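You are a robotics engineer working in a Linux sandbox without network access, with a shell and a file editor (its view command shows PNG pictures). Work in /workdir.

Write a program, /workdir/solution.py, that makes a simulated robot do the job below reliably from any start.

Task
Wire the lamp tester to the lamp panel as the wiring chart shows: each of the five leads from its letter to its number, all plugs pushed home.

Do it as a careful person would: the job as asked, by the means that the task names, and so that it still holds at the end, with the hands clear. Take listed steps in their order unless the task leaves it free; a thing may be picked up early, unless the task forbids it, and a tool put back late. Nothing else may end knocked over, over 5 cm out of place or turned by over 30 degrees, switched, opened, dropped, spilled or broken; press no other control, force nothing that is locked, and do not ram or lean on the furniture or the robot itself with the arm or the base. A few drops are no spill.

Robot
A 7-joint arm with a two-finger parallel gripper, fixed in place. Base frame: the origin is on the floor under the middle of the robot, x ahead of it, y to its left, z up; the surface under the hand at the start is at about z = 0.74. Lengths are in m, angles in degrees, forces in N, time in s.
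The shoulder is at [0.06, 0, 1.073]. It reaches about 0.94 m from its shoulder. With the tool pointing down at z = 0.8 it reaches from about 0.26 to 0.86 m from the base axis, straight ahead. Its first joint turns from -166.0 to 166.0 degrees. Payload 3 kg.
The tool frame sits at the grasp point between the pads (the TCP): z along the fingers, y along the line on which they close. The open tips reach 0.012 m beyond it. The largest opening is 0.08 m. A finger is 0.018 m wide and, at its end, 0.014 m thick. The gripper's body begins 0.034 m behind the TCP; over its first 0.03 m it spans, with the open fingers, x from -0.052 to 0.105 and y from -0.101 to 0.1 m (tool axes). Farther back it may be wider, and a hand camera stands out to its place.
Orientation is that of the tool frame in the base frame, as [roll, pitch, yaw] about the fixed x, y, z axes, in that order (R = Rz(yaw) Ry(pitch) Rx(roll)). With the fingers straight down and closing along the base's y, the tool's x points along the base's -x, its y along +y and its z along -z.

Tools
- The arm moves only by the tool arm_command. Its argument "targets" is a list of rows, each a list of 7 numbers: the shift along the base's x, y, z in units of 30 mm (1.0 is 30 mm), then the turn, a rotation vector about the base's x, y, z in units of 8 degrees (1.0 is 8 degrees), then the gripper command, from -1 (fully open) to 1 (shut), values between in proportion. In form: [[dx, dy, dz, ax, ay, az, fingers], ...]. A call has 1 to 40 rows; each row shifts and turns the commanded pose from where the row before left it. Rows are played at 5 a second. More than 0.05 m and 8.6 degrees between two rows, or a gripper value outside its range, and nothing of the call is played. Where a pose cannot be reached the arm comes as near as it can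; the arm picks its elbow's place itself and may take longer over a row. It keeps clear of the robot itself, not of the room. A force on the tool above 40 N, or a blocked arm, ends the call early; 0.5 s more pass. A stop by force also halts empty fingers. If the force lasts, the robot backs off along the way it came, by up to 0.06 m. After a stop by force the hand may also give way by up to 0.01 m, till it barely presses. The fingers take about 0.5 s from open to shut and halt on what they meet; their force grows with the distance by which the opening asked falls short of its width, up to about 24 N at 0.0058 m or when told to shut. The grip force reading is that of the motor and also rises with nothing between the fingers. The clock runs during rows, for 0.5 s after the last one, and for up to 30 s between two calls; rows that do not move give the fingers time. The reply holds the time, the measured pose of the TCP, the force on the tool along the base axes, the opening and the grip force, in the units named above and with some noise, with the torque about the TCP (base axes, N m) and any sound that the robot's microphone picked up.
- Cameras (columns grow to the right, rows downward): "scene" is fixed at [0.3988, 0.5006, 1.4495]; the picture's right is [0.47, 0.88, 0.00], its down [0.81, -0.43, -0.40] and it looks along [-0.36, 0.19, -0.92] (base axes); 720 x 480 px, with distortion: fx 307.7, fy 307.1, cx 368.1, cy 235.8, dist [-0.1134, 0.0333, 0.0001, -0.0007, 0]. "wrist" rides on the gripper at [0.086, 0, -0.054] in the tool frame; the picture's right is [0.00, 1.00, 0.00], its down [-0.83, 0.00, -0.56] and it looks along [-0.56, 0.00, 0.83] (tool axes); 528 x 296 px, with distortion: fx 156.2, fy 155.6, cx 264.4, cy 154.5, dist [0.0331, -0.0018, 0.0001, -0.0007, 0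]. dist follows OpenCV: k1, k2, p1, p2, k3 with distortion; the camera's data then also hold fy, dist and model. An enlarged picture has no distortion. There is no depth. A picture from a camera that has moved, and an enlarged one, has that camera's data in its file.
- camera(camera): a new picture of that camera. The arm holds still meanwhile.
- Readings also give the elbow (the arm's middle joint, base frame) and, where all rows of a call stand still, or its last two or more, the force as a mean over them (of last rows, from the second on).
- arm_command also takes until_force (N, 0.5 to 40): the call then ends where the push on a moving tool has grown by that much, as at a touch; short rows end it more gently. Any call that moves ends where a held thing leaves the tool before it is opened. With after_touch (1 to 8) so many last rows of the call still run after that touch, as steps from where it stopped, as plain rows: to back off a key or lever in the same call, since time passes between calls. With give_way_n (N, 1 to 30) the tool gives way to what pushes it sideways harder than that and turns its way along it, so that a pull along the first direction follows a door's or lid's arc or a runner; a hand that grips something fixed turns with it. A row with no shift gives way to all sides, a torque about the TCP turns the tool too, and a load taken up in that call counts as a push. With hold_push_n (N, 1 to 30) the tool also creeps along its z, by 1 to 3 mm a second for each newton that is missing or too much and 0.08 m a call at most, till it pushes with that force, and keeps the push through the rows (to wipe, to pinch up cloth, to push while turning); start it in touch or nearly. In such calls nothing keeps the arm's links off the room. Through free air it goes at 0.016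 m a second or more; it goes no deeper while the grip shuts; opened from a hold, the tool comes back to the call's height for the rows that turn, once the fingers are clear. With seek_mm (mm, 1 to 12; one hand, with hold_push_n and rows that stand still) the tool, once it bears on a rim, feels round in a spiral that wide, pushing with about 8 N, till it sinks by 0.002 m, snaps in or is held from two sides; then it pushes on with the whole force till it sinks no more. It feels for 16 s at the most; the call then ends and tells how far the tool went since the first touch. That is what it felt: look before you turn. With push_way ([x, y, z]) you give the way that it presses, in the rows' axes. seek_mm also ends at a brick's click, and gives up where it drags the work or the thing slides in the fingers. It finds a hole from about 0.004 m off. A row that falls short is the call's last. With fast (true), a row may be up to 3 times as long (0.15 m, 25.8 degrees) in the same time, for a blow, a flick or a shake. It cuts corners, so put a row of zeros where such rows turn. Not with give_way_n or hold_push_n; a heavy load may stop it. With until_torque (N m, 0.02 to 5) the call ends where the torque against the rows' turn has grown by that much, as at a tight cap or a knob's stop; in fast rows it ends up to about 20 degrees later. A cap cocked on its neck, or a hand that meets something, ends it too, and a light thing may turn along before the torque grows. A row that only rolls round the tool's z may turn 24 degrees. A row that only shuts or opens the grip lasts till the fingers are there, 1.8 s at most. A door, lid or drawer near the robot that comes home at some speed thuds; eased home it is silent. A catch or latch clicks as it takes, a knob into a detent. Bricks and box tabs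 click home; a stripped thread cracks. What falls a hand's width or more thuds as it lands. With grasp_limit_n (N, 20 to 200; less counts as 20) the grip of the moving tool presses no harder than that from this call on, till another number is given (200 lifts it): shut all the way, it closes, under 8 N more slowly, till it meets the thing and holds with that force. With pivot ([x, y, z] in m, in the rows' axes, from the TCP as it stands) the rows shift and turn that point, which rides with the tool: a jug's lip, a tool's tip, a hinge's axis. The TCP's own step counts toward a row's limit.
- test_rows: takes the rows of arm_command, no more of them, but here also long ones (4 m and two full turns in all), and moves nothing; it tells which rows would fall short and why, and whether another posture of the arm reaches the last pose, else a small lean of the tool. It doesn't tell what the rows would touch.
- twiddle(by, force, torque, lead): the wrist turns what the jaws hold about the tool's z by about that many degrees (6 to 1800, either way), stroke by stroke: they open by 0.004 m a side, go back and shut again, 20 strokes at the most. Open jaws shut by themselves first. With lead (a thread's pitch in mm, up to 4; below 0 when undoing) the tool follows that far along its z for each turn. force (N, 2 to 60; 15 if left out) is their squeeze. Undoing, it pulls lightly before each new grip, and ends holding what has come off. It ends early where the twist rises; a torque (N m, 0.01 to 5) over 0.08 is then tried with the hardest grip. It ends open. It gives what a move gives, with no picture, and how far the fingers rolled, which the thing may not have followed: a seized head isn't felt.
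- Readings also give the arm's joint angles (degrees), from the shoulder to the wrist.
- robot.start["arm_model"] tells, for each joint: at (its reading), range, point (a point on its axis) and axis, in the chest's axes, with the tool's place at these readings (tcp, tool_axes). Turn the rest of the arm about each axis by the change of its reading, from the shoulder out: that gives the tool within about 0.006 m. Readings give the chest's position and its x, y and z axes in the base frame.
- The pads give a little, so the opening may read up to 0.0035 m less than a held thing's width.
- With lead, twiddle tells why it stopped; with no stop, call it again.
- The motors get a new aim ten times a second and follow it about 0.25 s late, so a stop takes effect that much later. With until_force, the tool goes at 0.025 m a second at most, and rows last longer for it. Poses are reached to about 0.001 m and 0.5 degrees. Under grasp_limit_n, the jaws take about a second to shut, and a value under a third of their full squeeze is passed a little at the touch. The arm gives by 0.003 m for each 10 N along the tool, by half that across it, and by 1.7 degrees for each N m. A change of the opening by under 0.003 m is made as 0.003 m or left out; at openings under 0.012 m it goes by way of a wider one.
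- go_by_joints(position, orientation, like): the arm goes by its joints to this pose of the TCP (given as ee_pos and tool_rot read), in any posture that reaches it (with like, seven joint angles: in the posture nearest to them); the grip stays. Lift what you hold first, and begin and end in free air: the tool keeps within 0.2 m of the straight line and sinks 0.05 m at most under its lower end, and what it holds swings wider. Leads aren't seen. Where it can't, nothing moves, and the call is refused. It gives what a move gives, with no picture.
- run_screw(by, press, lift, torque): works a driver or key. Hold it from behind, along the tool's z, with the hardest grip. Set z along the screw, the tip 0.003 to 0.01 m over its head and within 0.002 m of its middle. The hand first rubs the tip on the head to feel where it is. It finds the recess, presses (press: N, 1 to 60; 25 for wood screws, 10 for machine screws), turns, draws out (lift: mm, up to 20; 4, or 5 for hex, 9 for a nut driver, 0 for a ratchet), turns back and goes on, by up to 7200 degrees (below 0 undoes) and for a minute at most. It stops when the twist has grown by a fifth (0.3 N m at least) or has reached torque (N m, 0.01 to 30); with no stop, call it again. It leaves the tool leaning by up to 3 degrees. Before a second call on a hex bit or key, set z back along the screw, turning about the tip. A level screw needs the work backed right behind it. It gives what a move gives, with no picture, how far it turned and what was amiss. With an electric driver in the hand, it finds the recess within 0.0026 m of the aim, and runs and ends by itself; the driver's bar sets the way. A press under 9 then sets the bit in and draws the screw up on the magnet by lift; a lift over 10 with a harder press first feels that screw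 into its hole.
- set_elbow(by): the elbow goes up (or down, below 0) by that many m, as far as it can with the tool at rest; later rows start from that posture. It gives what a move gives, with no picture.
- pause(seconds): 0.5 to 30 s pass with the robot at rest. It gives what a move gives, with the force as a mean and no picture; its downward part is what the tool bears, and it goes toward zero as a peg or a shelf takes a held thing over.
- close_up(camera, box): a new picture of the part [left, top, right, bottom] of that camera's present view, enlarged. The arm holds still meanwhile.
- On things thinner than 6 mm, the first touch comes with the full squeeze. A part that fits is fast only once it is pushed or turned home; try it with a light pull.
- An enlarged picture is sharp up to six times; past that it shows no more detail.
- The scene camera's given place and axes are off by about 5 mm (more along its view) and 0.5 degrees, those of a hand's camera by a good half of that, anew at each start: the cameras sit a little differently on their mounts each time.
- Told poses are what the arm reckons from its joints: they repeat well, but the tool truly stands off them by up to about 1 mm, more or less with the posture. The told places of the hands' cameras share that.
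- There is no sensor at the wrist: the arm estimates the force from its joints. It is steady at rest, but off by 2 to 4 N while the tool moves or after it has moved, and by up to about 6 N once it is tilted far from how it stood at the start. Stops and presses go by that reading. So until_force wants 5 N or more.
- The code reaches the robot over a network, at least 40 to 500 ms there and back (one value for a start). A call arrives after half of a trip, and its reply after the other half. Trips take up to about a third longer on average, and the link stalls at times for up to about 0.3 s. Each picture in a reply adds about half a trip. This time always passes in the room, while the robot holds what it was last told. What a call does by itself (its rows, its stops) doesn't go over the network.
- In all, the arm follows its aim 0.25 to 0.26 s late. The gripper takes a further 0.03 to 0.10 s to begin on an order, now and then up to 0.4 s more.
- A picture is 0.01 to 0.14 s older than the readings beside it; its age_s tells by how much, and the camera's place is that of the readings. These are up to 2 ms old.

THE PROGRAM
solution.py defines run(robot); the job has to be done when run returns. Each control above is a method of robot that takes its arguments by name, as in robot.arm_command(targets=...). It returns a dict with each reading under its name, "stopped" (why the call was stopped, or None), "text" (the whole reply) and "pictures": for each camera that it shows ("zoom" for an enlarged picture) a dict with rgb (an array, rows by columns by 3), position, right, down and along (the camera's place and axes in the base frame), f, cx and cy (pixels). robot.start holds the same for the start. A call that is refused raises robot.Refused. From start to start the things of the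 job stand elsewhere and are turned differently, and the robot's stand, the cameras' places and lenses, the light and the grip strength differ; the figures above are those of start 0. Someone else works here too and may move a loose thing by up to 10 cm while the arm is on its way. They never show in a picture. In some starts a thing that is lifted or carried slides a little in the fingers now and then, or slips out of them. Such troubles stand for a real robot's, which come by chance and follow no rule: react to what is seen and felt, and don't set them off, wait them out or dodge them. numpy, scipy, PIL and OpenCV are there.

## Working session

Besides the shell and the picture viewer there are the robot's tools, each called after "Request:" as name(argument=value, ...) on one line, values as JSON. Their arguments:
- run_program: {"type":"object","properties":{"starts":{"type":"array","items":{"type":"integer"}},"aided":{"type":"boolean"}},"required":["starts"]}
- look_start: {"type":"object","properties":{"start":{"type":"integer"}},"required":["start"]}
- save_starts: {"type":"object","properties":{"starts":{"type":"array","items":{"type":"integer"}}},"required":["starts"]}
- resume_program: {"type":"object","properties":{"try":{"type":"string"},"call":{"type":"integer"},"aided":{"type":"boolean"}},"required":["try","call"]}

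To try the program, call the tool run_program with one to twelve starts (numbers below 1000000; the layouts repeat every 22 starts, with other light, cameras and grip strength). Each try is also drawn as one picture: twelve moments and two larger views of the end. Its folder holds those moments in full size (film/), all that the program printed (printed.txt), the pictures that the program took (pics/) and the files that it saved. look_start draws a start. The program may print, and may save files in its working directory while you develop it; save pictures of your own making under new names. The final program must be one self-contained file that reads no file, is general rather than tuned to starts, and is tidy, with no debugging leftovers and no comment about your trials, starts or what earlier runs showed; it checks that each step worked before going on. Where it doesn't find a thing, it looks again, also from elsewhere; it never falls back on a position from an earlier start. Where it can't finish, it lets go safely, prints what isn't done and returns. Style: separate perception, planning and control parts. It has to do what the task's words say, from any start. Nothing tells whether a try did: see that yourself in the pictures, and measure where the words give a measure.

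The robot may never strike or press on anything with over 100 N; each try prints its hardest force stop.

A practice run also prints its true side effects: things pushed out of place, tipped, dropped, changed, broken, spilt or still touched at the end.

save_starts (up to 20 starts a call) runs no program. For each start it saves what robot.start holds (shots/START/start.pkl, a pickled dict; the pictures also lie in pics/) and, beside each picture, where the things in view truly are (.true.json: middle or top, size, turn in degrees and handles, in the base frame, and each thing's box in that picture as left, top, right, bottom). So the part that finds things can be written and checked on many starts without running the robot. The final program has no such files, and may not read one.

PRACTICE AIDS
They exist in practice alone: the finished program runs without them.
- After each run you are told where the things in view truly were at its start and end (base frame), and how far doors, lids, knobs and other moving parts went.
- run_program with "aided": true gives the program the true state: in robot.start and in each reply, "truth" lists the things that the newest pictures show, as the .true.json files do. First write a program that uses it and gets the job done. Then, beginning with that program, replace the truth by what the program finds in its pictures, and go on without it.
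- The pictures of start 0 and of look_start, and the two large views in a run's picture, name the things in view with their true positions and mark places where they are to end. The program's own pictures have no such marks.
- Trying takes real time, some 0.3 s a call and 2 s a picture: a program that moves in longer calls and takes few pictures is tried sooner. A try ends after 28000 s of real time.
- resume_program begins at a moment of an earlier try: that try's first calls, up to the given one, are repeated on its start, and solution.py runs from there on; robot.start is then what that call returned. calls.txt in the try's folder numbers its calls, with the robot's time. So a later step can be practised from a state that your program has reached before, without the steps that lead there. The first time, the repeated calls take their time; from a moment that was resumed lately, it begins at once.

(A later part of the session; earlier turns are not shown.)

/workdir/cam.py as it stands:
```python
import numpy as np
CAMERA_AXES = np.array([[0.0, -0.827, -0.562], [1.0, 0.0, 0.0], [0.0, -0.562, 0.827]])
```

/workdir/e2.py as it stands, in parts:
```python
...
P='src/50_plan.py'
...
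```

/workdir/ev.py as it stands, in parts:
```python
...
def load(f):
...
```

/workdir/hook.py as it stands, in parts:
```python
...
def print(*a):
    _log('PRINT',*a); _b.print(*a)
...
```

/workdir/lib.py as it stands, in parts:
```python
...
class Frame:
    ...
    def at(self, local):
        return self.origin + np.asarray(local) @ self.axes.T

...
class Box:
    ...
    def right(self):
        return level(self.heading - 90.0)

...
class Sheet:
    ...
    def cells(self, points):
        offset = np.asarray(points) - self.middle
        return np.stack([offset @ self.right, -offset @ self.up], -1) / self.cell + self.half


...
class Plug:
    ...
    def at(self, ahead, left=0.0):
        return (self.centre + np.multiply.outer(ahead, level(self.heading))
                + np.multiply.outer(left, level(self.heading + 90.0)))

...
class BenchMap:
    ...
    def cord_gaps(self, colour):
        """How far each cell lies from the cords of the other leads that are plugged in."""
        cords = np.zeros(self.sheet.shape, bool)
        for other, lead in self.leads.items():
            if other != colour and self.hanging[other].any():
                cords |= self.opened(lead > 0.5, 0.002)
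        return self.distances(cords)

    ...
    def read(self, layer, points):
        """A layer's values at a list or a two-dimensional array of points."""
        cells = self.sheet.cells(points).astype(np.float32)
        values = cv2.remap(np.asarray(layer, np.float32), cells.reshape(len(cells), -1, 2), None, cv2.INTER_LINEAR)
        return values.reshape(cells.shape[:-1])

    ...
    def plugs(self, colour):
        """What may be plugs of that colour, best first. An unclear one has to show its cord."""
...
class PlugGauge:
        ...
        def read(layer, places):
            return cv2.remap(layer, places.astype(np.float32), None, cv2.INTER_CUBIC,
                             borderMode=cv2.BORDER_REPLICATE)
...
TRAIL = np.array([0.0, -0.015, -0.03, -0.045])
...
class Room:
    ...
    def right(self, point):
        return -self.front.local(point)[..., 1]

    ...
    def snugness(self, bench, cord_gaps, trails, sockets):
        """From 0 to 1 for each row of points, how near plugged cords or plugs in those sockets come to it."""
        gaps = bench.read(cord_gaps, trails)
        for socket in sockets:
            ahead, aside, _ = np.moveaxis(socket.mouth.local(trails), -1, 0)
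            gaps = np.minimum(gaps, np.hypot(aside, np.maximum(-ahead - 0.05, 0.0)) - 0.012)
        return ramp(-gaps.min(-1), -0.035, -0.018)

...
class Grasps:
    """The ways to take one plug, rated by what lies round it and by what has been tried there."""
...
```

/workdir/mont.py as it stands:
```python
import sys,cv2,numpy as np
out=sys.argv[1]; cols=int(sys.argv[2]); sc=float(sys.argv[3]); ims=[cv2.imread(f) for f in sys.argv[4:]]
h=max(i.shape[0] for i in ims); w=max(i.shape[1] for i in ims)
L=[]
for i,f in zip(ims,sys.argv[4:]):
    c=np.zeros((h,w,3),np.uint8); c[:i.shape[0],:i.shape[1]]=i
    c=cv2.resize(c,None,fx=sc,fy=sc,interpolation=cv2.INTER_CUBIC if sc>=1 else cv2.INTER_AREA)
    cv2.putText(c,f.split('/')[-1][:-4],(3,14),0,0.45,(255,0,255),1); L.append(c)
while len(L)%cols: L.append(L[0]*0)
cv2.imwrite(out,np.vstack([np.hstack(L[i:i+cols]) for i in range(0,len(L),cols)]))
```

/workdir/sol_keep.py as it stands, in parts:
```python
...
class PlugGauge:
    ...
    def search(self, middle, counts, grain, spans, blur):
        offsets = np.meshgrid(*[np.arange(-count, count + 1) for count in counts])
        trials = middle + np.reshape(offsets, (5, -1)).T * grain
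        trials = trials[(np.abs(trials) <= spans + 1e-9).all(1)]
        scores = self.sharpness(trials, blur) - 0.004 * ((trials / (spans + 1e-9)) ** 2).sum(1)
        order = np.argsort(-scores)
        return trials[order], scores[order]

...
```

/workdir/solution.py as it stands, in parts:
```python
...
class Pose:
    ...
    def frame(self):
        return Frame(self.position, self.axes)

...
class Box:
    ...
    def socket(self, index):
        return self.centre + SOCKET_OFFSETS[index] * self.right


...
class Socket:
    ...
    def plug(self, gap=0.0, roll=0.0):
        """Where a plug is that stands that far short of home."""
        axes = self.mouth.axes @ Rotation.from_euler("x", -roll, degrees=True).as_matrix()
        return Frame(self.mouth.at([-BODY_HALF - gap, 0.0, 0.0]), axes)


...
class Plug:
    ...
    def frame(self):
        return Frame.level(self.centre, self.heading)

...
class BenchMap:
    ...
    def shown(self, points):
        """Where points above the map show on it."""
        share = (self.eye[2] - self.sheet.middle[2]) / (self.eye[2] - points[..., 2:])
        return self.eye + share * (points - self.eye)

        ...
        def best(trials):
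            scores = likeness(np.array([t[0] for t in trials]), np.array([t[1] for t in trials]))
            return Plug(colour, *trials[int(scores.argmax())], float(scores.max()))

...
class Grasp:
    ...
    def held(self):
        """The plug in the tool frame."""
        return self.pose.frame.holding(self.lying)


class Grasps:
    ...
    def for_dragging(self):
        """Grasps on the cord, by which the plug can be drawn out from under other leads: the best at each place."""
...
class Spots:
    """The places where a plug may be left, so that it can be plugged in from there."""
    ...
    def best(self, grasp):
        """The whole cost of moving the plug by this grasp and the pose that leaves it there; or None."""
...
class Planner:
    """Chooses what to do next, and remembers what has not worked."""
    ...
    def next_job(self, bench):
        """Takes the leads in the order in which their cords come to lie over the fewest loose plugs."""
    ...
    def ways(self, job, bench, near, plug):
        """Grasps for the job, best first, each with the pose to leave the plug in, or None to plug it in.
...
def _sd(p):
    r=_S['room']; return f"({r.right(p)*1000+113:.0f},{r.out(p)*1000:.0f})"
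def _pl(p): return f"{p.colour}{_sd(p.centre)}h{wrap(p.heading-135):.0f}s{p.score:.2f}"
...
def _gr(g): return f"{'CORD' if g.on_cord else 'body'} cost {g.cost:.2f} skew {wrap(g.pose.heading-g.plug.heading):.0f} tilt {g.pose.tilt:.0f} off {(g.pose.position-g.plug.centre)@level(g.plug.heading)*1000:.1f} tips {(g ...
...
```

```bash
cd /workdir && cat > lg2.sh <<'E'
# one line per step
awk -v a=${2:-0} -v b=${3:-99999} '{n=substr($1,2)+0; if(n>=a&&n<=b) print}' runs/$1/log.txt | python3 -c "
import sys,re
out=''
for l in sys.stdin:
    m=re.match(r'\[(\d+) \d+s\]\s+(.*)',l)
    if not m: continue
    n,t=m.groups()
    if t.startswith('JOB'): out+='\n'+n+' '+re.sub(r'socket (\d) of the (.).*',r'\2\1',t[4:])
    elif t.startswith('grasp'):
        g=re.match(r'grasp (\w+) cost (\S+) skew (\S+) tilt (\S+) off (\S+) tips (\S+) slide (\S+)',t).groups()
        out+=' | %s c%s k%s t%s o%.0f%s%s'%(g[0][0],g[1],g[2],g[3],float(g[4]),' HI' if float(g[5])>3 else '',' sl'+g[6] if g[6]!='0' else '')
    elif t.startswith('MOVE'): out+=' ->'+t.split()[2]
    elif t.startswith('PRINT'): out+=' !!'+t[6:].replace('Trying again: ','')[:44]
    elif t.startswith('cmd') and re.search('heard: .*(pop|thud)',t): out+=' ['+re.search('heard: (.*?) +F ',t).group(1)+n+']'
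    elif t.startswith('push False'): out+=' PUSHFAIL'
    elif t.startswith(('INSPECT','AGAIN')): out+=' '+t[:40]
print(out.strip())"
E
for s in 1 3 16 7; do echo == $s; sh lg2.sh 018_start$s; done
```

```text
== 1
28 blue(213,144)h-16s0.89 p5 | b c0.00 k0 t29 o-6
56 blue(168,132)h-14s0.91 t4 | b c0.00 k0 t29 o-6
81 white(148,37)h-21s0.89 p3 | b c0.08 k12 t29 o-6
106 white(105,25)h-26s0.88 t5 | b c0.20 k12 t38 o-11
135 green(-48,55)h10s0.89 p4 | b c0.00 k0 t29 o-6
164 green(-90,60)h45s0.89 t3 | b c0.08 k-12 t29 o-6
193 red(104,133)h-14s0.80 CLEAR | C c0.63 k-177 t0 o-191 ->(93,230)
212 red(26,223)h5s0.91 CLEAR | C c0.45 k-0 t0 o-64 !!the red lead is not held properly.
230 red(26,223)h6s0.91 CLEAR | C c0.45 k-180 t0 o-64 !!the red lead is not held properly.
248 red(98,233)h-10s0.92 p2 | b c0.00 k0 t29 o-6
274 red(17,217)h75s0.92 t1 | b c0.00 k0 t29 o-6
296 yellow(295,59)h-29s0.92 t2 | b c4.86 k0 t29 o-6 HI [pop308] INSPECT False
351 yellow(320,87)h-70s0.94 p1 | b c0.37 k36 t38 o-11
381 blue(97,106)h-79s0.75 p5 | b c1.74 k160 t0 o0 HI ->(133,100)
400 blue(128,106)h-35s0.91 p5 | b c0.96 k0 t29 o-11 HI INSPECT True !!All five leads are plugged in as the chart s
== 3
28 red(107,50)h11s0.94 p2 | b c0.00 k0 t29 o-6
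53 red(63,57)h10s0.93 t1 | b c0.00 k0 t29 o-6
78 blue(173,171)h1s0.90 t4 | b c0.00 k0 t29 o-6
102 blue(219,168)h-32s0.89 p5 | b c0.08 k12 t29 o-6
127 white(10,121)h-12s0.86 CLEAR | C c0.56 k89 t0 o-218 ->(23,220)
144 white(47,234)h12s0.95 p3 | b c0.00 k0 t29 o-6
169 white(-4,229)h54s0.90 t5 | b c0.00 k0 t29 o-6
192 green(-47,59)h36s0.91 CLEAR | C c0.56 k125 t0 o-156 ->(-47,150)
208 green(-16,170)h24s0.91 p4 | b c0.00 k0 t29 o-6
236 green(-55,171)h97s0.92 t3 | b c0.00 k0 t29 o-6
261 yellow(348,127)h21s0.88 CLEAR | C c0.60 k42 t0 o-185 ->(343,230)
281 yellow(353,246)h21s0.87 CLEAR | b c1.03 k-20 t25 o11 HI ->(303,190)
306 yellow(307,191)h19s0.91 CLEAR | b c0.58 k0 t25 o-6 ->(333,200)
324 yellow(298,267)h21s0.93 t2 | b c0.00 k0 t29 o-6
352 yellow(325,196)h-80s0.93 p1 | b c0.62 k-180 t0 o0 ->(253,170) [thud366]
368 yellow(268,146)h-50s0.96 p1 | b c0.33 k24 t29 o-11 INSPECT True !!All five leads are plugged in as the chart s
== 16
31 blue(177,142)h-11s0.90 t4 | b c0.37 k0 t29 o-6 HI
57 blue(226,152)h-17s0.91 p5 | b c0.38 k0 t29 o-6 HI
86 red(98,81)h11s0.92 t1 | b c0.16 k0 t29 o-6 sl10
112 red(141,68)h15s0.91 p2 | b c0.01 k0 t29 o-6
138 yellow(252,53)h-25s0.90 CLEAR | C c0.58 k123 t0 o-226 ->(233,250)
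157 yellow(173,274)h1s0.96 t2 | b c0.00 k0 t29 o-6
181 yellow(227,255)h-83s0.94 p1 | b c0.25 k36 t29 o-6
206 white(3,61)h-21s0.80 CLEAR | C c0.74 k95 t25 o-216 ->(3,230)
225 white(12,228)h0s0.93 p3 | b c0.00 k0 t29 o-6
249 white(-26,241)h-4s0.84 t5 | b c0.51 k12 t29 o-4 HI !!what the fingers hold is not a white plug.
280 white(-32,248)h42s0.89 t5 | b c0.19 k0 t29 o-6 sl10 !!the fingers met something above the white pl
295 white(-30,246)h44s0.89 t5 | b c0.63 k12 t22 o-8 HI
321 green(62,154)h164s0.93 CLEAR | b c0.64 k0 t25 o6 !!the fingers met something above the green pl
336 green(61,155)h144s0.92 CLEAR | C c0.87 k6 t25 o-34 !!the fingers met something above the green pl
351 green(60,149)h111s0.94 t3 | b c0.40 k0 t29 o-6 sl31 !!the fingers met something beside the green p
368 green(57,148)h96s0.92 t3 | b c0.45 k0 t29 o-6 sl31 !!the fingers met something above the green pl
383 green(47,146)h84s0.87 t3 | b c1.34 k-12 t29 o-6 HI sl24
413 green(-46,51)h148s0.46 p4 !!the green plug is not where it was seen.
422 green(-28,28)h-45s0.43 p4 !!the green plug is not where it was seen.
434 green(-84,29)h109s0.66 p4 !!the green plug is not where it was seen.
446 green(-56,24)h-25s0.58 p4 !!the green plug is not where it was seen.
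455 green(-68,61)h2s0.53 p4 !!the green plug is not where it was seen.
464 green(-29,58)h-158s0.51 p4 !!the green plug is not where it was seen.
473 green(-62,8)h93s0.91 p4 !!the green plug is not where it was seen.
482 green(-29,5)h22s0.68 p4 !!the green plug is not where it was seen.
491 green(-51,88)h-11s0.41 p4 !!the green plug is not where it was seen.
500 green(-46,50)h148s0.45 p4 !!the green plug is not where it was seen.
512 green(-65,99)h-8s0.46 p4 !!the green plug is not where it was seen.
524 green(-85,29)h110s0.66 p4 !!the green plug is not where it was seen.
533 green(-57,24)h-24s0.58 p4 !!the green plug is not where it was seen.
542 green(-68,61)h3s0.52 p4 !!the green plug is not where it was seen. !!Not done: too many steps went wrong. Without
== 7
31 red(-9,56)h20s0.87 t1 | b c0.00 k0 t29 o-6
56 red(34,41)h18s0.89 p2 | b c0.00 k0 t29 o-6
78 blue(154,145)h-10s0.91 t4 | b c0.00 k0 t29 o-6
106 blue(198,153)h-18s0.90 p5 | b c0.00 k0 t29 o-6
128 white(-27,149)h-2s0.81 CLEAR | C c0.52 k6 t0 o-192 ->(-17,200)
145 white(19,173)h8s0.84 p3 | b c0.66 k-36 t29 o-6 sl31 !!the fingers met something beside the white p
163 white(18,173)h5s0.85 p3 | b c0.54 k0 t38 o-6 sl31 !!the fingers met something beside the white p
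180 white(19,171)h5s0.88 p3 | b c0.38 k0 t38 o-6 sl17
206 white(-27,200)h47s0.89 t5 | b c0.00 k0 t29 o-6
231 green(-102,76)h2s0.83 CLEAR | C c0.56 k93 t0 o-217 ->(-87,140)
250 green(-48,145)h13s0.87 p4 | b c0.00 k0 t29 o-6
274 green(-99,154)h84s0.92 t3 | b c0.00 k0 t29 o-6
301 yellow(346,51)h32s0.84 CLEAR | C c0.68 k2 t0 o-176 ->(343,160)
323 yellow(369,190)h21s0.87 CLEAR !!there is no way to take the yellow plug.
346 yellow(367,191)h24s0.87 CLEAR | C c1.20 k-58 t25 o-111 ->(363,220)
377 yellow(367,227)h15s0.81 CLEAR !!there is no way to take the yellow plug.
394 yellow(366,227)h16s0.82 CLEAR !!there is no way to take the yellow plug.
411 yellow(324,202)h17s0.80 t2 | b c0.04 k0 t22 o-6
437 yellow(318,218)h-86s0.93 p1 | b c0.62 k-180 t0 o0 ->(253,190)
455 yellow(260,156)h-59s0.95 p1 | b c0.53 k24 t29 o-6 HI AGAIN socket 1 of the tester 0.002797935 INSPECT False INSPECT True !!All five leads are plugged in as the chart s
```

```bash
cd /workdir && for s in 4 6 8; do echo == $s; sh lg2.sh 018_start$s; done; python mont.py v/a.png 3 0.68 runs/018_start16/s{206,225,249,280,321,351,383,413}.png runs/018_start1/s{193,212,296,381}.png
```

```text
== 4
28 blue(215,109)h-7s0.88 p5 | b c0.00 k0 t29 o-6
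56 blue(169,103)h-4s0.90 t4 | b c0.00 k0 t29 o-6
84 white(50,120)h7s0.94 p3 | b c0.37 k0 t29 o-6 HI
109 white(9,157)h30s0.93 t5 | b c0.00 k0 t29 o-6
137 green(-90,44)h-15s0.84 CLEAR | C c0.58 k136 t0 o-211 ->(-87,140)
156 green(-111,163)h-3s0.78 CLEAR | b c0.53 k0 t0 o-6 ->(-87,190)
174 green(-91,190)h-4s0.85 CLEAR | C c0.48 k-11 t0 o-111 ->(-87,240)
193 green(-57,169)h1s0.88 p4 | b c0.00 k0 t29 o-6
215 green(-38,240)h96s0.91 t3 | b c0.00 k0 t29 o-6
243 red(90,54)h-18s0.88 CLEAR | C c0.58 k146 t0 o-201 ->(83,220)
259 yellow(298,167)h18s0.92 CLEAR !!there is no way to take the yellow plug.
288 yellow(298,166)h18s0.91 CLEAR | C c0.67 k-33 t25 o-64 ->(293,260)
324 yellow(316,258)h-46s0.87 CLEAR | C c0.49 k86 t0 o-83 ->(283,260)
343 yellow(256,182)h9s0.92 t2 | b c0.00 k0 t29 o-6
364 yellow(275,233)h-95s0.95 p1 | b c0.62 k-180 t0 o0 ->(223,200) [thud377]
379 yellow(215,182)h-80s0.97 p1 | b c0.63 k36 t29 o-6 HI
407 red(99,233)h-3s0.95 CLEAR | C c0.46 k4 t0 o-88 ->(113,260)
426 red(68,239)h-9s0.95 CLEAR | b c0.53 k0 t0 o-6 ->(43,260)
443 red(113,259)h30s0.94 p2 | b c0.00 k0 t29 o-6
465 red(34,258)h67s0.92 t1 | b c0.00 k0 t29 o-6 INSPECT True !!All five leads are plugged in as the chart s
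== 6
28 yellow(283,57)h-20s0.91 t2 | b c0.00 k0 t29 o-6
53 yellow(324,69)h-65s0.92 p1 | C c0.56 k-153 t0 o-48 ->(263,100)
70 yellow(249,79)h-45s0.94 p1 | b c0.46 k24 t29 o-6 sl31
97 blue(185,35)h-16s0.87 CLEAR | C c0.57 k117 t0 o-218 ->(183,130)
116 red(117,39)h-12s0.91 p2 | b c0.00 k0 t29 o-6
141 red(69,37)h39s0.90 t1 | C c0.55 k-0 t25 o-56 ->(83,100)
158 red(85,94)h35s0.95 t1 | b c0.00 k0 t29 o-6
182 blue(202,151)h0s0.91 p5 | b c0.00 k0 t29 o-6
209 blue(154,146)h16s0.94 t4 | b c0.00 k0 t29 o-6
237 green(-37,125)h-6s0.88 p4 | b c0.05 k0 t29 o-8
264 green(-66,135)h72s0.90 t3 | b c0.00 k0 t29 o-6
291 white(24,53)h-6s0.73 CLEAR !!there is no way to take the white plug.
300 white(24,53)h-5s0.75 CLEAR !!there is no way to take the white plug.
309 white(73,60)h-13s0.92 p3 | b c0.21 k0 t29 o-6 sl17
335 white(14,53)h1s0.79 t5 | C c1.16 k-101 t25 o-115 ->(33,80) [pop349] INSPECT False
383 yellow(125,184)h-122s0.43 t2 !!the yellow plug is not where it was seen.
392 white(23,82)h53s0.62 t5 | C c2.30 k-3 t25 o-126 !!the fingers met something above the white pl
407 yellow(17,22)h27s0.92 t2 | C c7.49 k-173 t25 o-160 !!the fingers met something above the yellow p
424 yellow(16,22)h29s0.92 t2 | C c7.38 k9 t25 o-167 !!the fingers met something above the yellow p
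441 white(19,80)h52s0.62 t5 | C c2.33 k-177 t25 o-126 !!the fingers met something above the white pl
455 yellow(17,31)h28s0.81 t2 | C c4.10 k-178 t0 o-135 !!the fingers met something above the yellow p
472 yellow(10,15)h26s0.91 t2 | C c7.59 k160 t25 o-167 !!the fingers met something above the yellow p
487 white(19,80)h58s0.92 t5 | C c2.34 k-179 t0 o-132 !!the fingers met something above the white pl
503 yellow(86,130)h28s0.52 t2 !!the yellow plug is not where it was seen.
512 yellow(124,179)h-131s0.47 t2 !!the yellow plug is not where it was seen.
521 white(22,84)h59s0.97 t5 | b c4.73 k-12 t29 o-6 HI sl10
551 yellow(16,24)h30s0.79 t2 | C c2.37 k1 t0 o-150 !!the fingers met something above the yellow p
571 yellow(16,24)h30s0.80 t2 | C c2.40 k-178 t0 o-152 !!the fingers met something above the yellow p
585 yellow(16,24)h31s0.81 t2 | C c2.45 k4 t25 o-160 !!the fingers met something above the yellow p
602 yellow(16,24)h30s0.81 t2 | C c2.66 k155 t25 o-168 !!the fingers met something above the yellow p
619 yellow(18,32)h32s0.74 t2 | C c2.94 k-179 t0 o-167 !!the fingers met something above the yellow p
636 yellow(17,31)h32s0.74 t2 | C c2.60 k-175 t25 o-175 ->(33,60)
654 yellow(53,101)h30s0.78 t2 | C c0.45 k177 t0 o-56 ->(63,160)
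673 yellow(59,159)h7s0.95 t2 | b c0.00 k0 t29 o-6 INSPECT True !!All five leads are plugged in as the chart s
== 8
28 blue(230,140)h15s0.86 p5 | b c0.00 k0 t29 o-6
53 blue(187,152)h20s0.89 t4 | b c0.00 k0 t29 o-6
81 white(54,117)h-9s0.92 p3 | b c0.00 k0 t29 o-6
106 white(6,108)h-22s0.88 t5 | b c0.00 k0 t29 o-6
130 green(-20,83)h22s0.90 p4 | b c0.00 k0 t29 o-6
158 green(-25,137)h70s0.88 t3 | b c0.00 k0 t29 o-6
186 red(15,51)h-20s0.80 CLEAR !!the red plug is not where it was seen.
195 red(16,51)h-20s0.80 CLEAR !!the red plug is not where it was seen.
204 red(34,52)h-28s0.82 CLEAR !!the red plug is not where it was seen.
213 red(36,53)h-26s0.83 CLEAR | C c0.54 k168 t0 o-189 ->(-7,160)
232 red(10,166)h-26s0.91 CLEAR | C c0.47 k-0 t0 o-72 !!the red lead is not held properly.
250 red(9,165)h-25s0.91 CLEAR | C c0.46 k179 t0 o-72 ->(-7,200)
269 red(35,182)h-23s0.93 CLEAR | C c0.45 k178 t0 o-64 ->(33,220)
288 red(-9,199)h-34s0.91 t1 | b c0.09 k12 t29 o-6
312 red(34,219)h-32s0.94 p2 | b c0.00 k0 t29 o-6
337 yellow(321,69)h18s0.80 CLEAR | C c0.69 k-20 t25 o-40 ->(323,110)
362 yellow(278,83)h18s0.74 t2 | C c0.50 k-10 t0 o-132 ->(283,140)
380 yellow(281,141)h15s0.92 t2 | b c0.00 k0 t29 o-6
408 yellow(318,107)h-90s0.93 p1 | b c0.82 k-180 t0 o0 HI ->(283,140)
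423 yellow(286,129)h-36s0.94 p1 | b c0.17 k12 t29 o-8 INSPECT True !!All five leads are plugged in as the chart s
```

View /workdir/v/a.png

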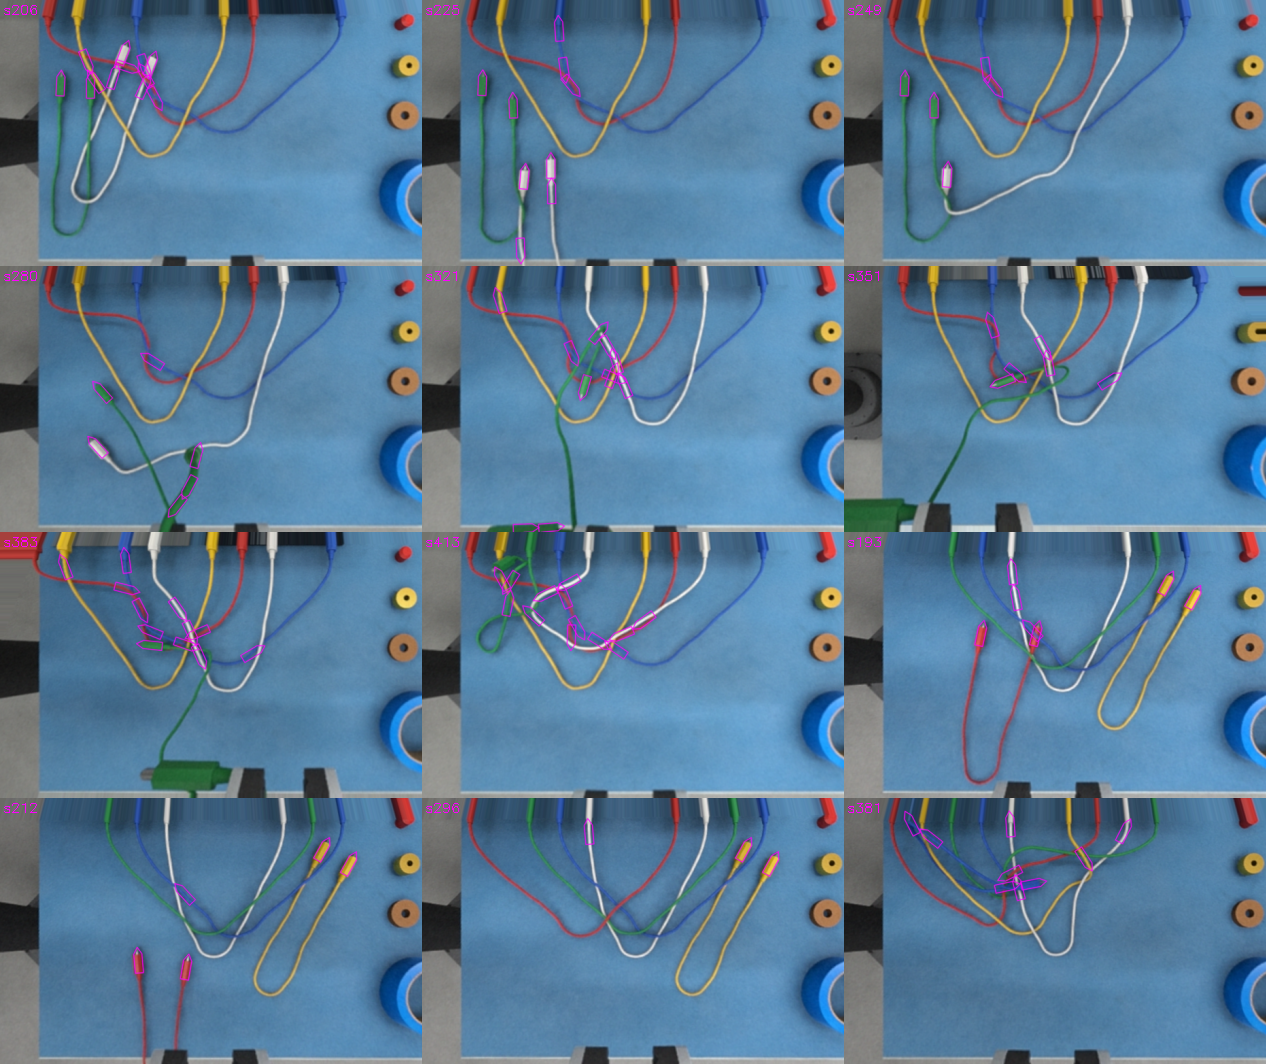

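```bash
cd /workdir && cat > t18.py <<'E'
from ev import *
ims=[]
for a in sys.argv[1:]:
    f,n,c=a.split(':')
    for m,room,mk,_,cell in load('runs/'+f):
        if m==int(n) and cell==.001:
            b=mk(); im=np.clip(b.rgb,0,255).astype(np.uint8)[:,:,::-1].copy()
            im[b.cord_gaps(c)<.0005]=(255,0,255); im[b.foreign]=(0,0,0); im[~b.seen]//=2
            for p in b.plugs(c)[:2]:
                g=Grasps(room,b,p,[])
                cv2.polylines(im,[np.round(b.sheet.cells(g.cord)).astype(np.int32)],False,(255,255,0),1)
                print(a,round(room.right(p.centre)*1000+113),round(room.out(p.centre)*1000),'snug',room.snugness(b,b.cord_gaps(c),p.at(TRAIL),room.filled),b.read(b.cord_gaps(c),p.at(TRAIL)).round(3),len(g.cord))
            cv2.putText(im,a,(3,14),0,.45,(255,0,255),1); ims.append(im)
while len(ims)%2: ims.append(ims[0]*0)
cv2.imwrite('v/a.png',np.vstack([np.hstack(ims[i:i+2]) for i in range(0,len(ims),2)]))
E
python t18.py 018_start1:212:red 018_start1:296:yellow 018_start4:259:yellow 018_start4:407:red 018_start6:291:white 018_start8:232:red
```

```text
018_start1:212:red 96 233 snug 1.0 [0.015 0.03  0.046 0.061] 20
018_start1:212:red 26 223 snug 1.0 [0.014 0.03  0.045 0.06 ] 30
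018_start1:296:yellow 295 59 snug 1.0 [0.003 0.004 0.002 0.   ] 61
018_start1:296:yellow 335 79 snug 0.16822070424170082 [0.038 0.036 0.038 0.041] 51
018_start4:259:yellow 256 181 snug 1.0 [0.016 0.031 0.046 0.061] 45
018_start4:259:yellow 298 167 snug 1.0 [0.016 0.031 0.046 0.061] 48
018_start4:407:red 99 233 snug 1.0 [0.015 0.03  0.045 0.058] 20
018_start4:407:red 69 239 snug 1.0 [0.015 0.03  0.046 0.061] 24
018_start6:291:white 70 59 snug 1.0 [0.025 0.014 0.003 0.   ] 51
018_start6:291:white 24 53 snug 1.0 [0.012 0.011 0.    0.007] 53
018_start8:232:red 37 181 snug 1.0 [0.015 0.03  0.046 0.061] 61
018_start8:232:red 10 166 snug 1.0 [0.016 0.031 0.045 0.06 ] 61
```

View /workdir/v/a.png

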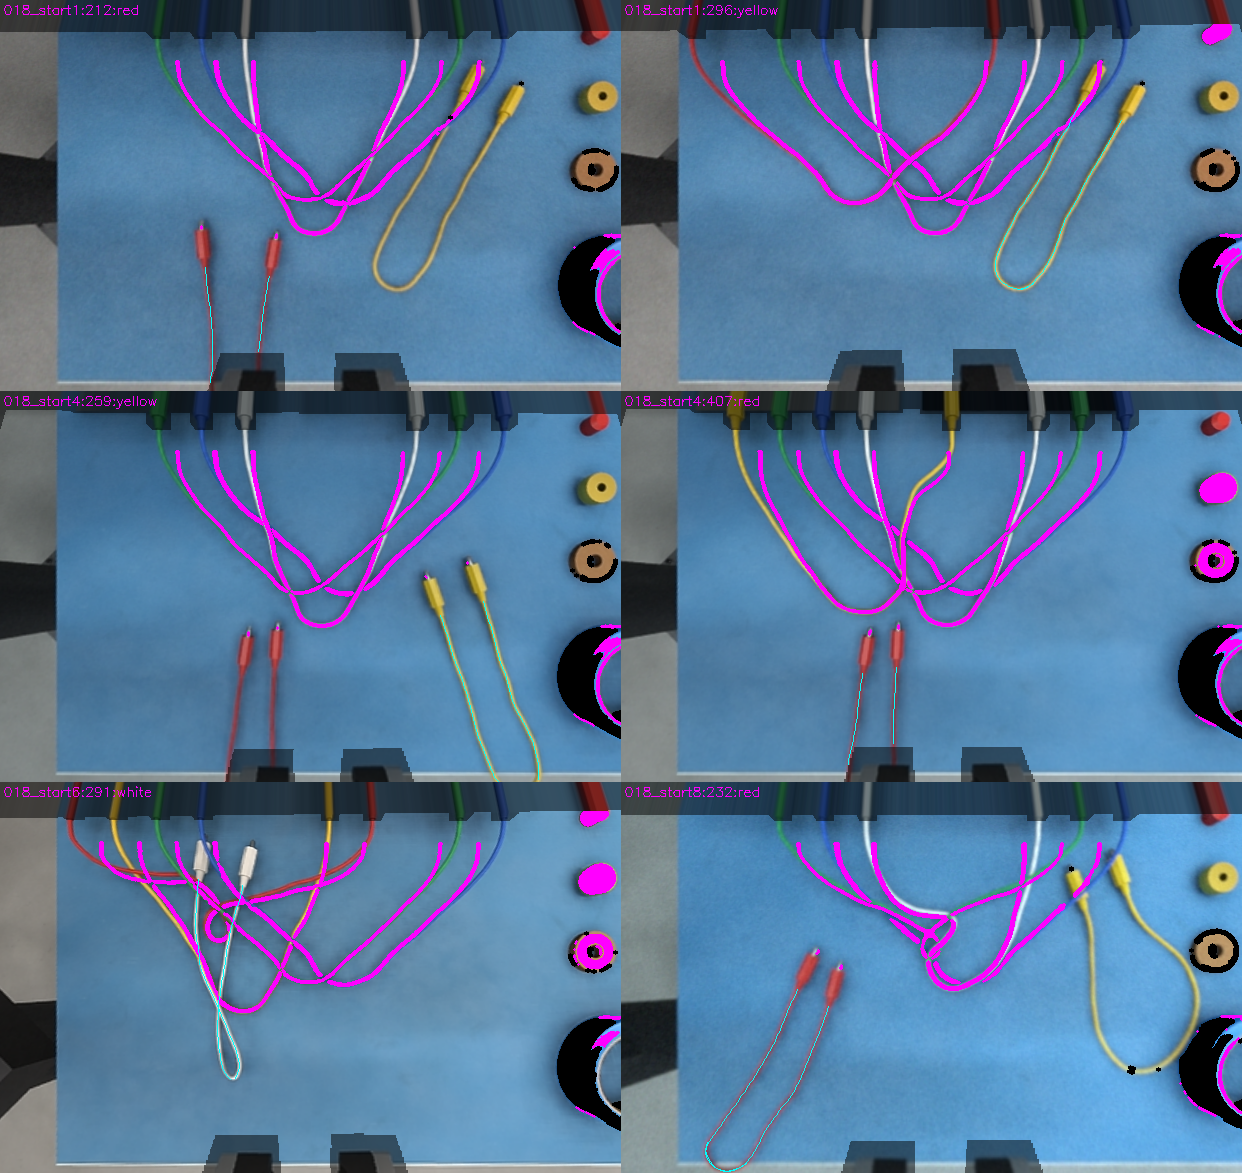

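```bash
cd /workdir && sed -n '/^\[249/,/^\[281/p' runs/018_start16/log.txt | cut -c1-200 | grep -v SURVEY; ls runs/018_start16/pics | grep png | sed -n 36,52p | tr '\n' ' '; cat > t19.py <<'E'
from ev import *
import solution as S
f,n,c=sys.argv[1].split(':'); n=int(n)
M=list(load('runs/'+f))
for (m,room,mk,_,cell),(n2,_,mk2,_,cell2) in zip(M,M[1:]):
    if m==n:
        S._S['room']=room; b=mk(); P=Planner(room); j=P.next_job(b); print(S._pl(j.plug),j.socket and j.socket.name)
        near=mk2(); pl=[p for p in near.plugs(j.plug.colour) if np.linalg.norm(p.centre-j.plug.centre)<.02][0]
        print(S._pl(pl))
        wide=Grasps(room,b,replace(pl,centre=b.shown(pl.centre)),[]); sp=Spots(room,b,j); print(len(wide.cord))
        for g in list(wide.for_dragging())[::3]:
            r=sp.best(g); print(S._gr(g),round(g.opening,3),r and (round(r[0],2),S._sd(r[1].frame.at(g.held.origin))))
        print([ (S._gr(g),p is not None) for g,p in P.ways(j,b,near,pl)[:3]])
E
python t19.py 018_start1:296:yellow; python t19.py 018_start6:291:white
```

```text
[249 397s] JOB white(-26,241)h-4s0.84 socket 5 of the tester
[252 403s]  close white(-23,239)h-2s0.91 (array([-0.8,  0.5,  0.5]), -1, 88)
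[253 403s]  grasp body cost 0.51 skew 12 tilt 29 off -3.5 tips 4.4 slide 0 draw 0.008
[261 415s]  took w 0.0109 off [ 0.1 -0.1  0.2] F [ 1.5 -0.9  1. ]
[264 420s]  gauge [ 0.3  0.3 -3.2  0.1  0.4] 0.42 white truth (array([0.9, 0.2, 0.1]), 1, 90)
[270 427s]    cmd {'until_force': 26.0} stop: stopped in row 28: the force on the tool changed by as much as was ask heard: None  F [2.5, -2.7, -0.8] w 0.0109
[272 434s]  gauge [-4.4  0.6 -2.2 -0.   1.8] 0.2 white truth (array([-2.6, -0.5,  1.1]), 1, 87)
[272 434s] PRINT Trying again: what the fingers hold is not a white plug.
[280 447s] JOB white(-32,248)h42s0.89 socket 5 of the tester
[283 453s]  close white(-29,247)h42s1.00 (array([-0.9,  0.2, -0.5]), 0, 90)
[284 453s]  grasp body cost 0.19 skew 0 tilt 29 off -6.0 tips 1.2 slide 10 draw 0.008
[289 460s]    cmd {'until_force': 8.0} stop: stopped in row 6: the force on the tool changed by as much as was aske heard: None  F [2.0, 0.0, 3.2] w 0.0188
[289 462s] PRINT Trying again: the fingers met something above the white plug.
[295 469s] JOB white(-30,246)h44s0.89 socket 5 of the tester
[298 475s]  close white(-28,244)h43s0.96 (array([-1.2,  0.4, -0.5]), 0, 90)
[299 475s]  grasp body cost 0.63 skew 12 tilt 22 off -8.5 tips 4.4 slide 0 draw 0.008
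[304 484s]  took w 0.0109 off [1.5 0.3 2.8] F [3.3 0.3 8. ]
[307 489s]  gauge [ 0.1 -1.3 -0.7  0.1 -1.2] 0.36 white truth (array([-1.1, -0.8, -0.9]), -3, 90)
[313 495s]    cmd {'until_force': 26.0} stop: stopped in row 27: the force on the tool changed by as much as was ask heard: snap  F [0.7, -0.2, 1.5] w 0.0109
[313 501s]  push True lean 0.0 plug-home [3.  0.4 1.3] w 0.0109 F [ 0.7 -0.2  1.5]
[318 506s]  gauge [2.8 0.4 0.1 1.4 0.3] 0.39 white truth (array([2.9, 0.3, 0.5]), 0, 91)
[321 509s] JOB green(62,154)h164s0.93 CLEAR
[324 517s]  close green(64,156)h161s0.99 (array([-1.2,  0.4,  2.5]), 11, 81)
[325 517s]  grasp body cost 0.64 skew 0 tilt 25 off 6.0 tips 1.2 slide 0 draw 0.008
[330 528s]    cmd {'until_force': 8.0} stop: stopped in row 5: the force on the tool changed by as much as was aske heard: None  F [0.9, 1.0, -0.9] w 0.0199
[330 530s] PRINT Trying again: the fingers met something above the green plug.
[336 540s] JOB green(61,155)h144s0.92 CLEAR
[339 547s]  close green(58,152)h122s0.99 (array([-1.3,  0.6,  3.5]), -32, 80)
[340 547s]  grasp CORD cost 0.87 skew 6 tilt 25 off -34.4 tips 0.4 slide 0 draw 0.008
[345 557s]    cmd {'until_force': 8.0} stop: stopped in row 6: the force on the tool changed by as much as was aske heard: None  F [-0.1, 1.2, 2.3] w 0.0126
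[345 559s] PRINT Trying again: the fingers met something above the green plug.
[351 568s] JOB green(60,149)h111s0.94 socket 3 of the tester
[354 574s]  close green(58,150)h111s0.99 (array([-0.8,  0.2,  3.5]), -27, 83)
[355 574s]  grasp body cost 0.40 skew 0 tilt 29 off -6.0 tips 1.2 slide 31 draw 0.008
[362 585s]    cmd {'until_force': 8.0} stop: stopped in row 3: the force on the tool changed by as much as was aske heard: None  F [2.4, 1.5, 3.2] w 0.0188
[362 586s] PRINT Trying again: the fingers met something beside the green plug.
[368 597s] JOB green(57,148)h96s0.92 socket 3 of the tester
[371 602s]  close green(56,149)h95s0.99 (array([-0.8,  0.2,  3.5]), -7, 84)
[372 602s]  grasp body cost 0.45 skew 0 tilt 29 off -6.0 tips 1.2 slide 31 draw 0.008
[377 610s]    cmd {'until_force': 8.0} stop: stopped in row 6: the force on the tool changed by as much as was aske heard: None  F [0.3, 0.6, 2.0] w 0.0188
[377 613s] PRINT Trying again: the fingers met something above the green plug.
[383 621s] JOB green(47,146)h84s0.87 socket 3 of the tester
[386 627s]  close green(57,147)h84s0.98 (array([-0.1, -0.5,  3.5]), -5, 88)
[387 627s]  grasp body cost 1.34 skew -12 tilt 29 off -6.0 tips 4.4 slide 24 draw 0.008
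[396 641s]  took w 0.0112 off [-0.1  0.3 -0.2] F [ 1.8  1.3 -0.4]
[399 647s]  gauge [-0.  -0.1  1.8 -1.2  0.3] 0.53 green truth (array([-0.3,  0.1,  3. ]), -1, 89)
[405 653s]    cmd {'until_force': 26.0} stop: stopped in row 27: the force on the tool changed by as much as was ask heard: snap  F [2.9, -1.6, -0.9] w 0.0112
[405 659s]  push True lean 0.0 plug-home [-0.  -0.   0.1] w 0.0112 F [ 2.9 -1.6 -0.9]
[410 663s]  gauge [ 3.1 -0.2 -0.2 -0.3  0.8] 0.56 green truth (array([ 3. , -0.7,  0.5]), 1, 90)
[413 667s] JOB green(-46,51)h148s0.46 socket 4 of the panel
[416 675s] PRINT Trying again: the green plug is not where it was seen.
[422 681s] JOB green(-28,28)h-45s0.43 socket 4 of the panel
[425 688s] PRINT Trying again: the green plug is not where it was seen.
[434 701s] JOB green(-84,29)h109s0.66 socket 4 of the panel
[437 710s] PRINT Trying again: the green plug is not where it was seen.
[446 722s] JOB green(-56,24)h-25s0.58 socket 4 of the panel
[449 731s] PRINT Trying again: the green plug is not where it was seen.
[455 738s] JOB green(-68,61)h2s0.53 socket 4 of the panel
[458 747s] PRINT Trying again: the green plug is not where it was seen.
[464 754s] JOB green(-29,58)h-158s0.51 socket 4 of the panel
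[467 764s] PRINT Trying again: the green plug is not where it was seen.
[473 771s] JOB green(-62,8)h93s0.91 socket 4 of the panel
[476 780s] PRINT Trying again: the green plug is not where it was seen.
[482 787s] JOB green(-29,5)h22s0.68 socket 4 of the panel
[485 796s] PRINT Trying again: the green plug is not where it was seen.
[491 803s] JOB green(-51,88)h-11s0.41 socket 4 of the panel
[494 810s] PRINT Trying again: the green plug is not where it was seen.
[500 817s] JOB green(-46,50)h148s0.45 socket 4 of the panel
[503 825s] PRINT Trying again: the green plug is not where it was seen.
[512 838s] JOB green(-65,99)h-8s0.46 socket 4 of the panel
[515 846s] PRINT Trying again: the green plug is not where it was seen.
[524 858s] JOB green(-85,29)h110s0.66 socket 4 of the panel
[527 867s] PRINT Trying again: the green plug is not where it was seen.
[533 874s] JOB green(-57,24)h-24s0.58 socket 4 of the panel
[536 883s] PRINT Trying again: the green plug is not where it was seen.
[542 891s] JOB green(-68,61)h3s0.52 socket 4 of the panel
[545 899s] PRINT Trying again: the green plug is not where it was seen.
[547 901s] PRINT Not done: too many steps went wrong. Without a plug: socket 4 of the panel.
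[547 901s] END real 1496
228_zoom.png 235_zoom.png 239_zoom.png 242_zoom.png 259_zoom.png 263_zoom.png 270_zoom.png 282_zoom.png 285_zoom.png 289_zoom.png 301_zoom.png 310_zoom.png 319_zoom.png 322_zoom.png 334_zoom.png 338_zoom.png 347_zoom.png yellow(295,59)h-29s0.92 T2
yellow(291,63)h-27s0.91
5
CORD cost 12.96 skew -5 tilt 25 off -32.0 tips 0.4 0.013 (np.float64(14.93), '(263,160)')
[('body cost 4.86 skew 0 tilt 29 off -6.0 tips 4.4', False), ('body cost 4.98 skew 0 tilt 29 off -8.5 tips 4.4', False), ('body cost 5.16 skew 0 tilt 38 off -6.0 tips 4.4', False)]
white(24,53)h-6s0.73 None
white(27,57)h-7s0.96
53
CORD cost 13.43 skew -0 tilt 25 off -32.0 tips 0.4 0.013 (np.float64(15.74), '(-17,160)')
CORD cost 12.42 skew -179 tilt 0 off -40.0 tips 0.4 0.013 (np.float64(14.7), '(-17,160)')
CORD cost 4.14 skew 4 tilt 25 off -56.0 tips 0.4 0.013 (np.float64(6.38), '(-17,160)')
CORD cost 4.72 skew -174 tilt 0 off -63.9 tips 0.4 0.013 (np.float64(6.94), '(-17,160)')
CORD cost 11.73 skew 15 tilt 25 off -79.6 tips 0.4 0.014 (np.float64(13.9), '(-17,160)')
CORD cost 11.90 skew 168 tilt 25 off -87.4 tips 0.4 0.025 (np.float64(14.04), '(-17,160)')
CORD cost 7.91 skew -13 tilt 25 off -102.4 tips 0.4 0.025 (np.float64(10.05), '(-17,170)')
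CORD cost 7.88 skew 170 tilt 25 off -110.5 tips 0.4 0.025 (np.float64(9.96), '(-17,160)')
CORD cost 7.64 skew 61 tilt 25 off -124.1 tips 0.4 0.025 (np.float64(9.43), '(-17,160)')
CORD cost 7.55 skew -178 tilt 25 off -131.1 tips 0.4 0.025 (np.float64(9.3), '(-17,160)')
CORD cost 7.33 skew 32 tilt 25 off -144.6 tips 0.4 0.013 (np.float64(9.0), '(-17,160)')
CORD cost 2.62 skew -118 tilt 25 off -151.3 tips 0.4 0.025 (np.float64(3.37), '(-17,160)')
CORD cost 2.39 skew 0 tilt 25 off -165.1 tips 0.4 0.025 (np.float64(3.09), '(-17,160)')
CORD cost 2.27 skew -151 tilt 25 off -172.1 tips 0.4 0.013 (np.float64(2.96), '(-17,160)')
CORD cost 2.28 skew 26 tilt 25 off -186.2 tips 0.4 0.014 (np.float64(2.91), '(-17,160)')
CORD cost 2.28 skew -159 tilt 25 off -193.5 tips 0.4 0.014 (np.float64(2.86), '(-77,260)')
CORD cost 2.30 skew 22 tilt 0 off -209.3 tips 0.4 0.022 (np.float64(2.65), '(23,260)')
[]
```

```bash
cd /workdir; ls; wc -l src/*.py; cat mk.sh; cat lg2.sh
```

```text
base.py
cam.py
dbg_tail.py
dev.py
e1.py
e2.py
ed.py
ev.py
exp1.py
hook.py
lg.sh
lg2.sh
lib.py
mk.sh
mont.py
pics
runs
shots
sol_keep.py
solution.py
src
src_015
start0
t1.py
t10.py
t11.py
t12.py
t13.py
t14.py
t15.py
t16.py
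t17.py
t18.py
t19.py
t2.py
t3.py
t4.py
t5.py
t6.py
t7.py
t8.py
t9.py
v
viz.py
  166 src/00_head.py
   98 src/10_view.py
  144 src/20_boxes.py
   83 src/30_chart.py
  232 src/40_leads.py
  118 src/45_plugs.py
  433 src/50_plan.py
  156 src/60_arm.py
  363 src/70_work.py
 1793 total
cat src/*.py > lib.py
cat lib.py hook.py > solution.py
# one line per step
awk -v a=${2:-0} -v b=${3:-99999} '{n=substr($1,2)+0; if(n>=a&&n<=b) print}' runs/$1/log.txt | python3 -c "
import sys,re
out=''
for l in sys.stdin:
    m=re.match(r'\[(\d+) \d+s\]\s+(.*)',l)
    if not m: continue
    n,t=m.groups()
    if t.startswith('JOB'): out+='\n'+n+' '+re.sub(r'socket (\d) of the (.).*',r'\2\1',t[4:])
    elif t.startswith('grasp'):
        g=re.match(r'grasp (\w+) cost (\S+) skew (\S+) tilt (\S+) off (\S+) tips (\S+) slide (\S+)',t).groups()
        out+=' | %s c%s k%s t%s o%.0f%s%s'%(g[0][0],g[1],g[2],g[3],float(g[4]),' HI' if float(g[5])>3 else '',' sl'+g[6] if g[6]!='0' else '')
    elif t.startswith('MOVE'): out+=' ->'+t.split()[2]
    elif t.startswith('PRINT'): out+=' !!'+t[6:].replace('Trying again: ','')[:44]
    elif t.startswith('cmd') and re.search('heard: .*(pop|thud)',t): out+=' ['+re.search('heard: (.*?) +F ',t).group(1)+n+']'
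    elif t.startswith('push False'): out+=' PUSHFAIL'
    elif t.startswith(('INSPECT','AGAIN')): out+=' '+t[:40]
print(out.strip())"
```

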